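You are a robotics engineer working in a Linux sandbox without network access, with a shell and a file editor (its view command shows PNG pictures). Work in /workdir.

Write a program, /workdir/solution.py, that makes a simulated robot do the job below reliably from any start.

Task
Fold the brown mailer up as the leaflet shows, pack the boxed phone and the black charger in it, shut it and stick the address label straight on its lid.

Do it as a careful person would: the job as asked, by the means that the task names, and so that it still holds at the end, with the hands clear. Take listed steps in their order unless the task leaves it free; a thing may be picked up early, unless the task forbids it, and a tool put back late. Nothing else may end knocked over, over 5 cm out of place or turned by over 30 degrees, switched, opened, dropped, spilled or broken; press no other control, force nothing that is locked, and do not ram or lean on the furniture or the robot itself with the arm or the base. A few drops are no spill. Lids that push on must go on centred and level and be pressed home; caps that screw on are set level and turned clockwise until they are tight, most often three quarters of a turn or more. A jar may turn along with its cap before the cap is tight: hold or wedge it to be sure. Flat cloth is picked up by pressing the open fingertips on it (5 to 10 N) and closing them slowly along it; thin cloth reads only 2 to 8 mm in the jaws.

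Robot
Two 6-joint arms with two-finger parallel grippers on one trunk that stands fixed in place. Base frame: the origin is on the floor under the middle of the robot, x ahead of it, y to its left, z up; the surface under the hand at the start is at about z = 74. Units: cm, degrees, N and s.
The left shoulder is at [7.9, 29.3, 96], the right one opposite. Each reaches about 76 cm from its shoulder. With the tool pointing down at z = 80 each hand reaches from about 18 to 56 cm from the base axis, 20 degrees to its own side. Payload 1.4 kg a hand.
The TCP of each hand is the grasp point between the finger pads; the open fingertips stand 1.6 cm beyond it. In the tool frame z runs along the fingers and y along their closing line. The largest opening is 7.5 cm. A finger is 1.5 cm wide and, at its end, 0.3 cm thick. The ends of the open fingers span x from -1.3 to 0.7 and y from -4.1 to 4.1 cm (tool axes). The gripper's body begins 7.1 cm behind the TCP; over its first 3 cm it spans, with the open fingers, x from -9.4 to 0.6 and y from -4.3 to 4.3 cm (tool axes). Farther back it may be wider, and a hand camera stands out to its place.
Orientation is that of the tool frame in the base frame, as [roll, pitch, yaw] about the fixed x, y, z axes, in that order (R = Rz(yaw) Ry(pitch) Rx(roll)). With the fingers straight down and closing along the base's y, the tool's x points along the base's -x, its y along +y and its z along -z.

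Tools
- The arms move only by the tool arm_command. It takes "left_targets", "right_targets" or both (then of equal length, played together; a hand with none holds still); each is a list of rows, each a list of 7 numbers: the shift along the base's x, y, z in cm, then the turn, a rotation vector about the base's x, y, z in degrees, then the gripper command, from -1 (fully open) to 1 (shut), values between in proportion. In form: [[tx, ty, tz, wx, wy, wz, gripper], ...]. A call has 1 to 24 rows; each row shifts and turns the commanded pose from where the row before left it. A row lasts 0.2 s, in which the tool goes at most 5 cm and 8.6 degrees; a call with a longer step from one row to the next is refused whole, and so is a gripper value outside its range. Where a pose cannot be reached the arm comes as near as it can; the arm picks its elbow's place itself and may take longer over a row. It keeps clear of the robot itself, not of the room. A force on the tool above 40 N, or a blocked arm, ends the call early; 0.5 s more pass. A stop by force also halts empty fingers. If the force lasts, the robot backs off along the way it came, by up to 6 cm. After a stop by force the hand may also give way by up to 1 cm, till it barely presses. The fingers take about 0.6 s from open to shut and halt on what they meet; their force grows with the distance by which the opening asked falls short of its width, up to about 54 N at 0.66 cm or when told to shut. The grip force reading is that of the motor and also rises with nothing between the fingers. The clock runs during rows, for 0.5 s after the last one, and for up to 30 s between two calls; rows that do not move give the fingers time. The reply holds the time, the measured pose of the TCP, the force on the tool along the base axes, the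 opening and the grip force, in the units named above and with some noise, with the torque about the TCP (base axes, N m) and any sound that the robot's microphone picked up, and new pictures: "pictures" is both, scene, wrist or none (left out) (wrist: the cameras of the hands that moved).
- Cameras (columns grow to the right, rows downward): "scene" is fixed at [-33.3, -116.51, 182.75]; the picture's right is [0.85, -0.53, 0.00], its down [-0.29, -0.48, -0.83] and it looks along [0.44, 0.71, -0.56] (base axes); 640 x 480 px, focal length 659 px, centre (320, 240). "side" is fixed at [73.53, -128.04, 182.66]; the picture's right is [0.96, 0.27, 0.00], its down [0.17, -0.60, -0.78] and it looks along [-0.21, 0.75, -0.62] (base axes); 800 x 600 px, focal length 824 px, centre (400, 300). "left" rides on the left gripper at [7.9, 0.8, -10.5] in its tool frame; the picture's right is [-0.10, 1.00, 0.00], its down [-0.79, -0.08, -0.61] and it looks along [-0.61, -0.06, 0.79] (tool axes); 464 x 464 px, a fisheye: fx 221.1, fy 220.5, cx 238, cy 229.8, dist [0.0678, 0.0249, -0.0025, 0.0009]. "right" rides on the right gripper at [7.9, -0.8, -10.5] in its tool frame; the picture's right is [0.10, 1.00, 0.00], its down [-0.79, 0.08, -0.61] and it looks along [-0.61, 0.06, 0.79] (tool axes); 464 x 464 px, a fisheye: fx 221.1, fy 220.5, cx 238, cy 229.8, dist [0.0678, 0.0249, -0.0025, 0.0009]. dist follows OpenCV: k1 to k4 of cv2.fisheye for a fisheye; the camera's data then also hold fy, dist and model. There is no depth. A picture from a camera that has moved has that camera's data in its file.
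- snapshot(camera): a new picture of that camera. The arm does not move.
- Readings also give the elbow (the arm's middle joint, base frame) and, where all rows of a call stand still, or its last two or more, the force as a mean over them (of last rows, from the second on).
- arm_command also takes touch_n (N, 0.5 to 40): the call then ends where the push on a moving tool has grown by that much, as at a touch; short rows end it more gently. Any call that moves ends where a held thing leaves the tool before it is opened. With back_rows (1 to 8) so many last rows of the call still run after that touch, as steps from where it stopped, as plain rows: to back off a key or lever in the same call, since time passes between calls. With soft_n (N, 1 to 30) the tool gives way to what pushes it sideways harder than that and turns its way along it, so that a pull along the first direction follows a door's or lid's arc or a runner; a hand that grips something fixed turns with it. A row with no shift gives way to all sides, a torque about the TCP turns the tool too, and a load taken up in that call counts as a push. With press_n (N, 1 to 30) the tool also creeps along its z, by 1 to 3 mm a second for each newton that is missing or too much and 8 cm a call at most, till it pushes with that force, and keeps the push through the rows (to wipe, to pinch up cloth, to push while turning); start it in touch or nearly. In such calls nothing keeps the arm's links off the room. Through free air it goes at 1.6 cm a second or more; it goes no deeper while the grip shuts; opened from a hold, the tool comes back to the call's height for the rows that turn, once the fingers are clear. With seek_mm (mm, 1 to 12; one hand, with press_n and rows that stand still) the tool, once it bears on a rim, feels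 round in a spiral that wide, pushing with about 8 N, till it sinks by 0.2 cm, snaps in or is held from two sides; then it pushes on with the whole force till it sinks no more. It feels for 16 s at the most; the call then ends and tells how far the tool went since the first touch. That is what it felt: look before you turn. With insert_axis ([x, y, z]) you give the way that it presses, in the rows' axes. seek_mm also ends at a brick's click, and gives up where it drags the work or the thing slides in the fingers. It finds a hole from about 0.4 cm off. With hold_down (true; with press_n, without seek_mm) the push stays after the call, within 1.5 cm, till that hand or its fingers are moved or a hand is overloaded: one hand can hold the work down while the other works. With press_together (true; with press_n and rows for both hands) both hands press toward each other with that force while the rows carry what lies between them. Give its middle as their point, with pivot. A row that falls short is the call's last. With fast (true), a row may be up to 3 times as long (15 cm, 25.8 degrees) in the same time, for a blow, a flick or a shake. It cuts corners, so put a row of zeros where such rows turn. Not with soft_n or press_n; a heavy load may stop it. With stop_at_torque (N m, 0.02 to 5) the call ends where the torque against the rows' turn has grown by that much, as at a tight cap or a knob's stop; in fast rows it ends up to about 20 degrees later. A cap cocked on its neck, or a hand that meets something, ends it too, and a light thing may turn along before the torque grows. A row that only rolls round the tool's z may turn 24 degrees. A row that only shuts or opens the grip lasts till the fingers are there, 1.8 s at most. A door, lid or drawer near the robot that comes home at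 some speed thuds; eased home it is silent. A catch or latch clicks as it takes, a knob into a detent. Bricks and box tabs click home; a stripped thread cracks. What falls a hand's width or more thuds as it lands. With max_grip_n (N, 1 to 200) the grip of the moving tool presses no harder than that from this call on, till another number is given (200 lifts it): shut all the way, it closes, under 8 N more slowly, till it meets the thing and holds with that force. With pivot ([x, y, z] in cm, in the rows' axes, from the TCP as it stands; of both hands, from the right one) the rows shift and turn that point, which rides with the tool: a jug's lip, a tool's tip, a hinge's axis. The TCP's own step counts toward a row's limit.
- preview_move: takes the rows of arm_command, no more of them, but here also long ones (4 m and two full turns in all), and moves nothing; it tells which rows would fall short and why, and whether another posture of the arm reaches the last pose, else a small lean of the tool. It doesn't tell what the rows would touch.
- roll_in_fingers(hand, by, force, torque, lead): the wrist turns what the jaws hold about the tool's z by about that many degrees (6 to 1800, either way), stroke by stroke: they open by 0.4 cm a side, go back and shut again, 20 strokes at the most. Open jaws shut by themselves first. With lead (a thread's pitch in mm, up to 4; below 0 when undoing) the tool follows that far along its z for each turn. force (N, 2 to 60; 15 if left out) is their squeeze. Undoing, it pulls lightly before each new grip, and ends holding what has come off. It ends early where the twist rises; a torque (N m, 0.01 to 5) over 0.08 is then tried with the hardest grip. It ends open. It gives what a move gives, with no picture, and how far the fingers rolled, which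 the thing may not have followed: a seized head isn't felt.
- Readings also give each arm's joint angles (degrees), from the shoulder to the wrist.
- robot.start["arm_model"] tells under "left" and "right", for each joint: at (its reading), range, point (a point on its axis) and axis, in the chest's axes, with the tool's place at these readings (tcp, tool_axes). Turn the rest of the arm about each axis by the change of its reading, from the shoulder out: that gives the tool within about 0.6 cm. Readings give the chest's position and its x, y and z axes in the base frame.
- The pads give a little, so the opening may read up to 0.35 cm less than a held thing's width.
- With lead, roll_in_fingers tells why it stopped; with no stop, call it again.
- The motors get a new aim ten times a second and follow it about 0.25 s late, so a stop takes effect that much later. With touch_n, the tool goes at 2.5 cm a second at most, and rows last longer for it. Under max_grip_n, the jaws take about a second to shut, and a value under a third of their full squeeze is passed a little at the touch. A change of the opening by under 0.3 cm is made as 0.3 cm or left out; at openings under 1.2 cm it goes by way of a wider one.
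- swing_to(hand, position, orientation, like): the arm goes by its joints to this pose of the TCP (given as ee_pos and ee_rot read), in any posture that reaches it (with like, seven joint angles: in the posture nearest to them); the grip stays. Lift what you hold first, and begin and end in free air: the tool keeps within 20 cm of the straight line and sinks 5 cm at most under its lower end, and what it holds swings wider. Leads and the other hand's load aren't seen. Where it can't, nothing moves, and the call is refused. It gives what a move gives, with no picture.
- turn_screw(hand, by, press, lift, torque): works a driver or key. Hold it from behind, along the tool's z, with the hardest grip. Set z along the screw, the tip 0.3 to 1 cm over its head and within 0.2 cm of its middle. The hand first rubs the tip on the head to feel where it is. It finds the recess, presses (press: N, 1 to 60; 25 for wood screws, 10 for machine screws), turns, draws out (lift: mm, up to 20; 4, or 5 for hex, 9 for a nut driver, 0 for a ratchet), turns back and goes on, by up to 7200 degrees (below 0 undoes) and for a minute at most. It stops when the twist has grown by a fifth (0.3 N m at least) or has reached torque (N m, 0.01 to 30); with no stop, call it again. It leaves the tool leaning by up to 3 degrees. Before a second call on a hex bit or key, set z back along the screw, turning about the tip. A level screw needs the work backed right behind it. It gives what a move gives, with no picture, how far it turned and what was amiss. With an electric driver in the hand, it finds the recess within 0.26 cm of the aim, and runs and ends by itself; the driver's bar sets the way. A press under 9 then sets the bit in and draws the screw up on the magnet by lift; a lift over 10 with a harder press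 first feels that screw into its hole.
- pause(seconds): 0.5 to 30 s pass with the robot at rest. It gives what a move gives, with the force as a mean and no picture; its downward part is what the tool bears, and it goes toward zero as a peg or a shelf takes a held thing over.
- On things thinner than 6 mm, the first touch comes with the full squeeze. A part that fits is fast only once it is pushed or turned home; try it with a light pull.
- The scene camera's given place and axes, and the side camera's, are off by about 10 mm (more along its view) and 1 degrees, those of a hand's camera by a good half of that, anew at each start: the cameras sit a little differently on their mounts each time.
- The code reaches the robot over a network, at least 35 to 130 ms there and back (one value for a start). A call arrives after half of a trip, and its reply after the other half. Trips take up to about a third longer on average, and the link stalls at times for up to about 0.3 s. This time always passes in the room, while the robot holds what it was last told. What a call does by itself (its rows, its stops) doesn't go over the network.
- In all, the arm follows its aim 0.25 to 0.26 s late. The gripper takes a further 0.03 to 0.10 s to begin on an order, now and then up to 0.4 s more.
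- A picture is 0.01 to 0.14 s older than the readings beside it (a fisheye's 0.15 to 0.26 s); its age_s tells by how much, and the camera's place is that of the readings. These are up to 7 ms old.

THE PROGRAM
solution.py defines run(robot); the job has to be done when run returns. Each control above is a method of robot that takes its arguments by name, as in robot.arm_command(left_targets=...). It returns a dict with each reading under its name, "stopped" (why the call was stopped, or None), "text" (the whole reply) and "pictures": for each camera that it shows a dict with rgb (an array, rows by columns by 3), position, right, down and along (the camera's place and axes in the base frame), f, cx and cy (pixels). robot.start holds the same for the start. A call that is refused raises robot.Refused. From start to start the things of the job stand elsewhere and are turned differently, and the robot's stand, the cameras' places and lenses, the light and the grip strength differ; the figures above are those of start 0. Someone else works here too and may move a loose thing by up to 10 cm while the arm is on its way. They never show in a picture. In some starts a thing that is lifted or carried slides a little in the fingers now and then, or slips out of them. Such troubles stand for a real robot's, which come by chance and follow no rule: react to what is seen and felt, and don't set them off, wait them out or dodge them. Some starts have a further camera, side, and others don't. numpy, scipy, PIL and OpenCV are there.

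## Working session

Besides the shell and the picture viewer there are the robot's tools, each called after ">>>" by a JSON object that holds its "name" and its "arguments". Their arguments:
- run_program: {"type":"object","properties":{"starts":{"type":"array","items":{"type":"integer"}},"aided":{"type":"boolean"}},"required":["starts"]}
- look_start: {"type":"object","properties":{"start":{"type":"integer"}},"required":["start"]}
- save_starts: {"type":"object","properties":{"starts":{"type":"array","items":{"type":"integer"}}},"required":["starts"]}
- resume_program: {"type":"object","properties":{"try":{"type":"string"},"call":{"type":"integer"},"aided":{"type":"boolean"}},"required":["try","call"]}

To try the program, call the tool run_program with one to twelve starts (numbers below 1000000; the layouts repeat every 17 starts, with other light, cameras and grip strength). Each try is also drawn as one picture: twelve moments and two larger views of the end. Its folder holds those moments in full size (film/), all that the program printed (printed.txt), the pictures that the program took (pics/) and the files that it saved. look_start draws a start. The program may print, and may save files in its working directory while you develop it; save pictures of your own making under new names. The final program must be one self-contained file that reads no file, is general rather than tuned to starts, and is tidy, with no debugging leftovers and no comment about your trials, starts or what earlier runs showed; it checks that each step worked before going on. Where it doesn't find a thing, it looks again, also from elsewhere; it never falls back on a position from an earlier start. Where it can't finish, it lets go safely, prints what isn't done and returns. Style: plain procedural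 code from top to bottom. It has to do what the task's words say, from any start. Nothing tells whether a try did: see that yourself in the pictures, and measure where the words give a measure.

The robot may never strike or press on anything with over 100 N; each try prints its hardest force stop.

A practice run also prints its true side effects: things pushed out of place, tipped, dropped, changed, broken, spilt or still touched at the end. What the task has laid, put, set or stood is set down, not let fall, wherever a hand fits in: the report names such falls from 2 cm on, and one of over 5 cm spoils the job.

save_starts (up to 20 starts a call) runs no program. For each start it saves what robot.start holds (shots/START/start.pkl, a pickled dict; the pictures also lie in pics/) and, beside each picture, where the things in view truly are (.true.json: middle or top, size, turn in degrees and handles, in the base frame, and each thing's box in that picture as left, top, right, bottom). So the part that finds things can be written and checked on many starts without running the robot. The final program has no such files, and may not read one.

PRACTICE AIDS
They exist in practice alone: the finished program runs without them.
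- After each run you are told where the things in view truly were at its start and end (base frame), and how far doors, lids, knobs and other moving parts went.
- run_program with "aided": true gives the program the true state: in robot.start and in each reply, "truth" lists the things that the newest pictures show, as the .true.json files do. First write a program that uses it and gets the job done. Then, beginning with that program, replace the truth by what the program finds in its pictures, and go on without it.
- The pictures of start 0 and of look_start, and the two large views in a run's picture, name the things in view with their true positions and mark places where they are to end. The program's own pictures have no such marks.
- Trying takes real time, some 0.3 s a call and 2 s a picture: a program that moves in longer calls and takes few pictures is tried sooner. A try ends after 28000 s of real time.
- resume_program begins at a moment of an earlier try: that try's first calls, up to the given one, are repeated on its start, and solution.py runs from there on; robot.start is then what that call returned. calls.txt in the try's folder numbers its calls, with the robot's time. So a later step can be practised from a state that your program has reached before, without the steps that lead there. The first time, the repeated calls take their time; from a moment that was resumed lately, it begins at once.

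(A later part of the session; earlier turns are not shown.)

```bash
cd /workdir; cat kin.py dev.py lib.py
```

```text
import numpy as np, cv2
from scipy.spatial.transform import Rotation as Rot
def rv(w): return Rot.from_rotvec(np.asarray(w,float),degrees=True).as_matrix()
def Rx(a): return rv([a,0,0])
def Ry(a): return rv([0,a,0])
def Rz(a): return rv([0,0,a])
def logR(R): return Rot.from_matrix(R).as_rotvec(degrees=True)
def eul(e): return Rot.from_euler('xyz',e,degrees=True).as_matrix()
DOWN=np.diag([-1.,1,-1])
class Arm:
    def __init__(s,m,chest=(0,0,96)):
        k=[0,1,3,4,5,6]
        s.at=np.array(m['at'])[k]; s.rng=np.array(m['range'])[k]; s.pt=np.array(m['point'])[k]+chest
        s.ax=np.array(m['axis'])[k]; s.ax/=np.linalg.norm(s.ax,axis=1)[:,None]
        s.tcp=np.array(m['tcp'])+chest; s.R=Rot.from_matrix(np.array(m['tool_axes']).T).as_matrix()
    def fk(s,q):
        R=np.eye(3);t=np.zeros(3);P=[];A=[]
        for i in range(6):
            P.append(R@s.pt[i]+t);A.append(R@s.ax[i])
            Q=cv2.Rodrigues(s.ax[i]*np.radians(q[i]-s.at[i]))[0]
            t=t+R@(s.pt[i]-Q@s.pt[i]);R=R@Q
        return R@s.tcp+t,R@s.R,np.array(P),np.array(A)
    def jac(s,q):
        p,R,P,A=s.fk(q); return np.vstack([np.cross(A,p-P).T,A.T])
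    def ik(s,p,R,q=None,it=60):
        q=np.array(s.at if q is None else q,float)
        for _ in range(it):
            p0,R0,P,A=s.fk(q)
            e=np.r_[p-p0,15*cv2.Rodrigues(R@R0.T)[0].ravel()]
            if np.linalg.norm(e)<0.01: break
            J=np.vstack([np.cross(A,p0-P).T,15*A.T])
            d=np.degrees(np.linalg.solve(J.T@J+0.5*np.eye(6),J.T@e))
            q=np.clip(q+d*min(1,20/np.abs(d).max()),s.rng[:,0],s.rng[:,1])
        return q,np.linalg.norm(e)
    def margin(s,q): return np.minimum(q-s.rng[:,0],s.rng[:,1]-q).min()
def camR(c): return np.array([c['right'],c['down'],c['along']],float)
def project(c,P):
    X=(np.asarray(P,float)-c['position'])@camR(c).T
    if 'dist' in c:
        r=np.hypot(X[...,0],X[...,1])+1e-9; t=np.arctan2(r,X[...,2]); k=c['dist']
        s=t*(1+k[0]*t**2+k[1]*t**4+k[2]*t**6+k[3]*t**8)/r
        return np.stack([c['cx']+c['f']*s*X[...,0],c['cy']+c['fy']*s*X[...,1]],-1)
    return np.stack([c['cx']+c['f']*X[...,0]/X[...,2],c['cy']+c['f']*X[...,1]/X[...,2]],-1)
def rays(c,uv):
    uv=np.asarray(uv,float); x=(uv[...,0]-c['cx'])/c['f']; y=(uv[...,1]-c['cy'])/c.get('fy',c['f'])
    if 'dist' in c:
        d=np.hypot(x,y)+1e-9; t=d.copy(); k=c['dist']
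        for _ in range(12): t=d/(1+k[0]*t**2+k[1]*t**4+k[2]*t**6+k[3]*t**8)
        X=np.stack([np.sin(t)*x/d,np.sin(t)*y/d,np.cos(t)],-1)
    else:
        X=np.stack([x,y,np.ones_like(x)],-1); X/=np.linalg.norm(X,axis=-1,keepdims=True)
    return X@camR(c)
def onplane(c,uv,z):
    r=rays(c,uv); return c['position']+r*((z-c['position'][2])/r[...,2])[...,None]
def loadcam(png):
    import json
    c=json.load(open(png[:-4]+'.json')); c={k:(np.array(v) if isinstance(v,list) else v) for k,v in c.items()}
    c['rgb']=cv2.imread(png)[...,::-1].copy(); return c
def ortho(c,o,ex,ey,xr,yr,ppc):
    xs=np.arange(xr[0],xr[1],1/ppc); ys=np.arange(yr[0],yr[1],1/ppc)
    P=np.asarray(o)+xs[None,:,None]*np.asarray(ex)+ys[:,None,None]*np.asarray(ey)
    uv=project(c,P).astype(np.float32)
    return cv2.remap(c['rgb'],uv[...,0],uv[...,1],cv2.INTER_CUBIC)
import sys,os,pickle,glob,re
sys.path.insert(0,'/workdir')
from kin import *
np.set_printoptions(precision=2,suppress=True,linewidth=200)
A=lambda *a: np.array(a,float)
H=('left','right')
class S: pass
s=S()
def init(robot):
    s.robot=robot; s.r=robot.start; s.log={}; s.truth={}
    t=robot.start['time']
    if t>0:
        src=open('/workdir/resume_from').read().strip()
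        s.log=pickle.load(open(glob.glob(f'/workdir/runs/{src}*/state.pkl')[0],'rb'))
        k=min(s.log,key=lambda x:abs(x-t)); s.v=pickle.loads(s.log[k]); s.log={a:b for a,b in s.log.items() if a<=k}
        print('resumed',t,k)
    else:
        st=robot.start
        s.v={'cmd':{h:[A(*st[h+'_ee_pos']),eul(st[h+'_ee_rot']),-1.] for h in H},'model':st['arm_model'],'n':0}
    s.arm={h:Arm(s.v['model'][h]) for h in H}
    take(robot.start,0)
def take(r,n=1):
    s.r=r; s.v['n']+=n
    s.v.setdefault('truth',{})
    for t in r.get('truth') or []: s.v['truth'][t['name'].replace('brown mailer ','')]=t
    if 'time' in r:
        s.last=r; save()
    return r
def save():
    s.log[s.last['time']]=pickle.dumps(s.v); pickle.dump(s.log,open('state.pkl','wb'))
def meas(h): return A(*s.last[h+'_ee_pos']),eul(s.last[h+'_ee_rot'])
def cmd(h): return s.v['cmd'][h]
def mailer():
    t=s.v['truth']['brown mailer']; Q=Rz(t['yaw']+90); return A(*t['centre'][:2],74.0)+Q[:,0]*5.42*(np.cos(np.radians(t['tilt']))-1),Q
def angles():
    ab=lambda n:''.join(w[0] for w in n.replace('brown mailer ','').split())
    out={}
    for t in s.r.get('truth') or []:
        if 'now' in t: out[ab(t['name'])]=round(t['now'])
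        elif t['name']=='brown mailer': out['M']=(*t['centre'],t['yaw'],t['tilt'])
    return ' '.join(f'{k}={v}' for k,v in sorted(out.items()))
def path(h,way,v,w):
    p,R,g=cmd(h); out=[]
    for q in way:
        p1,R1=A(*q[0]),q[1]; g1=q[2] if len(q)>2 else g
        d=logR(R1@R.T); n=int(max(1,np.ceil(np.linalg.norm(p1-p)/v-1e-6),np.ceil(np.linalg.norm(d)/w-1e-6)))
        out+=[(p+(p1-p)*i/n,rv(d*i/n)@R,g1) for i in range(1,n+1)]
        p,R,g=p1,R1,g1
    return out
def move(left=None,right=None,v=3.,w=7.,hold=0,say=None,**k):
    P={h:path(h,x if isinstance(x,list) else [x],v,w) for h,x in (('left',left),('right',right)) if x is not None}
    n=max(len(x) for x in P.values())+hold
    for h in P: P[h]+= [P[h][-1]]*(n-len(P[h]))
    pic=k.pop('pictures',None)
    for i in range(0,n,24):
        a={}
        for h in P:
            p,R,g=cmd(h); rows=[]
            for p1,R1,g1 in P[h][i:i+24]:
                rows.append([*map(float,p1-p),*map(float,logR(R1@R.T)),float(g1)]); p,R,g=p1,R1,g1
            a[h+'_targets']=rows; s.v['cmd'][h]=[p,R,g]
        if pic and i+24>=n: a['pictures']=pic
        r=take(s.robot.arm_command(**a,**k))
        odd={x:r[x] for x in r if not re.match(r'(left|right)_(ee_|contact_f|torque|gripper_w|grip_f|joint a|elbow|mean f)|(left|right) joints allow|stops so|time|chest|stopped|text|pictures|truth|heard',x)}
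        if r.get('heard'): print('HEARD',r['heard'])
        for x in odd: print('ODD',x[:24],str(odd[x])[:110], x[24:200])
        if any('out of reach' in x for x in odd): raise RuntimeError('short')
        if r['stopped']:
            print('STOP',r['stopped'])
            for h in P: s.v['cmd'][h][:2]=meas(h)
            save(); break
    if say is not None:
        for h in P: report(h,say)
    return r
def report(h,say=''):
    r=s.last; p,R=meas(h)
    print(f"#{s.v['n']} {say} {h[0]} lag",p-cmd(h)[0],logR(R@cmd(h)[1].T).round(0),'F',A(*r[h+'_contact_force']).round(0),'w',r[h+'_gripper_width'],r.get('sound',''))
def grip(h,g,n=3,**k):
    p,R,_=cmd(h); return move(**{h:(p,R,g)},hold=n-1,**k)
def snap(c,say=''):
    r=take(s.robot.snapshot(camera=c)); print(f"#{s.v['n']} {say} [{c}]",angles()); return r['pictures'][c]
def G(width): return 1-2*width/7.5
def tool(z,x):
    z=A(*z);z/=np.linalg.norm(z);x=A(*x);x-=z*(x@z);x/=np.linalg.norm(x); return np.array([x,np.cross(z,x),z]).T
def at(P,R,pt=(0,0,1.6)): return A(*P)-R@A(*pt)
from dev import *
SG={'left':1,'right':-1}; OT={'left':'right','right':'left'}
UP=A(0,0,1); K=A(70,70,80,13,11,11)
def frame(): return s.v['M']
def setM(M=None): s.v['M']=M or mailer(); s.v['dz']={}; save()
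def look(say='',cam='side'):
    snap(cam,say); setM()
def qof(h): return np.array(s.last[h+'_joint angles'])[[0,1,3,4,5,6]]
def T(h,P,z,x=(-1,0,0),w=0,f=None,F=None,m=None):
    """fingertip point P (mailer frame, left-hand form), tool direction z, camera side x, opening w, finger toward f, force F"""
    o,Q=frame(); Q=Q*A(1,SG[h] if m is None else m,1)
    R=tool(Q@A(*z),Q@A(*x)); y=0
    if f is not None: y=np.sign(R[:,1]@(Q@A(*f)))*w/2
    r=R@A(0,y,1.6); p=o+Q@A(*P)-r+UP*s.v.setdefault('dz',{}).get(h,0)
    q,e=s.arm[h].ik(p,R,qof(h))
    if e>.2: print('!! unreachable',h,A(*P),round(e,1),q.round(0))
    if F is not None:
        F=Q@A(*F); J=s.arm[h].jac(q); d=J@((J.T@np.r_[F,np.cross(r,F)])/100/K)
        p=p+d[:3]; R=rv(np.degrees(d[3:]))@R
    return p,R,G(w)
def Z(fwd=0,inw=0):
    return np.tan(np.radians(fwd)),-np.tan(np.radians(inw)),-1
def go(h,x,**k): return move(**{h:x},**k)
def up(h,d=6,**k):
    p,R=meas(h); return go(h,(p+UP*d,R,cmd(h)[2]),v=4,**k)
def hover(t,d): return (t[0]+UP*d,)+tuple(t[1:])
def tip(h,f=None,m=None):
    p,R=meas(h); o,Q=frame(); Q=Q*A(1,SG[h] if m is None else m,1); y=0
    if f is not None: y=np.sign(R[:,1]@(Q@A(*f)))*s.last[h+'_gripper_width']/2
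    return Q.T@(p+R@A(0,y,1.6)-o-UP*s.v.setdefault('dz',{}).get(h,0))
def cs(a): return np.cos(np.radians(a)),np.sin(np.radians(a))
def drag(goal):
    look('drag'); o,Q=frame(); y0=logR(Q)[2]; P=(-1,13,0.3); z=Z(12,0)
    move(**{h:hover(T(h,P,z),3) for h in H},v=5,w=8,hold=1)
    move(**{h:T(h,P,z,F=(0,0,-6)) for h in H},v=1,hold=1)
    way={h:[] for h in H}
    for k in np.linspace(0,1,5)[1:]:
        setM((o+(goal-o)*k,Rz(y0*(1-k))))
        for h in H: way[h].append(T(h,P,z,F=(0,0,-6)))
    move(**way,v=2,hold=1)
    for it in range(3):
        e={h:(T(h,P,z)[0]-meas(h)[0])*A(1,1,0) for h in H}; print(e)
        if max(np.linalg.norm(x) for x in e.values())<.4: break
        move(**{h:(cmd(h)[0]+e[h],)+tuple(cmd(h)[1:]) for h in H},v=1,hold=1)
    move(**{h:[T(h,P,z,F=(0,0,-6)),hover(T(h,P,z),4)] for h in H},v=2)
    look('after')
def land(h,t,above=3):
    go(h,hover(t,above),v=5,w=8,hold=1); free=None
    for d in (.9,.4,-.1,-.5,-.9,-1.3,-1.7):
        go(h,hover(t,d),v=.8); lag=meas(h)[0][2]-cmd(h)[0][2]
        if free is None: free=min(lag,.6)
        if lag>free+.3: break
    e=meas(h)[0]-t[0]; s.v['dz'][h]=s.v['dz'].get(h,0)+e[2]; save()
    print(f"#{s.v['n']} land",h[0],'d',d,'free',round(free,2),'err',e,'F',s.last[h+'_contact_force'])
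def hold(h,P,z,N=12,x=(-1,0,0),m=None):
    land(h,T(h,P,z,x,m=m)); go(h,T(h,P,z,x,F=(0,0,-N),m=m),v=1,hold=1,say='hold')
O=(0,1,0); I=(0,-1,0); FR=(-1,0,0); BK=(1,0,0)
def park(*hs):
    way={}
    for h in hs or H:
        p,R=meas(h); t=T(h,(-2,20,16),Z(10,15),w=7.5)
        way[h]=[(A(p[0],p[1],max(p[2],88)),R,cmd(h)[2]),t]
    move(**way,v=5,w=8.5)
def preview(**way):
    n=max(map(len,way.values())); a={}
    for h in way:
        p,R,g=cmd(h); rows=[]
        for p1,R1,g1 in way[h]+[way[h][-1]]*(n-len(way[h])):
            rows.append([*map(float,p1-p),*map(float,logR(R1@R.T)),float(g1)]); p,R=p1,R1
        a[h+'_targets']=rows
    r=s.robot.preview_move(**a); s.v['n']+=1
    m=re.findall(r'row (\d+): ([^;]*);',r['text'])
    return (int(m[0][0]),m[0][1][-16:]) if m else None
def track(h,way,gain=.7,cap=3.,say=None,v=1.2,**k):
    """way: list of dicts for T; one call each, with the lag fed back"""
    dp=np.zeros(3); dw=np.zeros(3)
    for a in way:
        p,R,g=T(h,**a); go(h,(p+dp,rv(dw)@R,g),v=v,**k)
        p0,R0,_=T(h,**{**a,'F':None}); pm,Rm=meas(h)
        if say: print(f"#{s.v['n']} {say}",A(*a['P']),'tip',tip(h,a.get('f')),'dp',dp.round(1),'F',A(*s.last[h+'_contact_force']).round(0),'other',tip(OT[h],m=SG[h]),s.last.get('sound',''))
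        dp+=gain*(p0-pm); dw+=gain*logR(R0@Rm.T)
        dp*=min(1,cap/np.linalg.norm(dp)); dw*=min(1,3*cap/np.linalg.norm(dw))

BALLS=np.array([[x,y*k,z,r] for x,y,z,r in [[0,0,-.7,1.4],[9.3,0,-12.2,2.1],[-7.8,2.6,-8.2,3],[-.8,2.2,-7.1,2.9],[-3.3,0,-13.3,3.8],[-3.1,0,-18,3.5],[-8.1,0,-12.1,2.7]] for k in (1,-1)])
def platform(p,R,g=1):
    q=p+BALLS[:,:3]@R.T; dx=q[:,0]-15.1; dz=q[:,2]-86
    return float((np.hypot(np.maximum(dx,0),np.maximum(dz,0))+np.minimum(np.maximum(dx,dz),0)-BALLS[:,3]).min())
```

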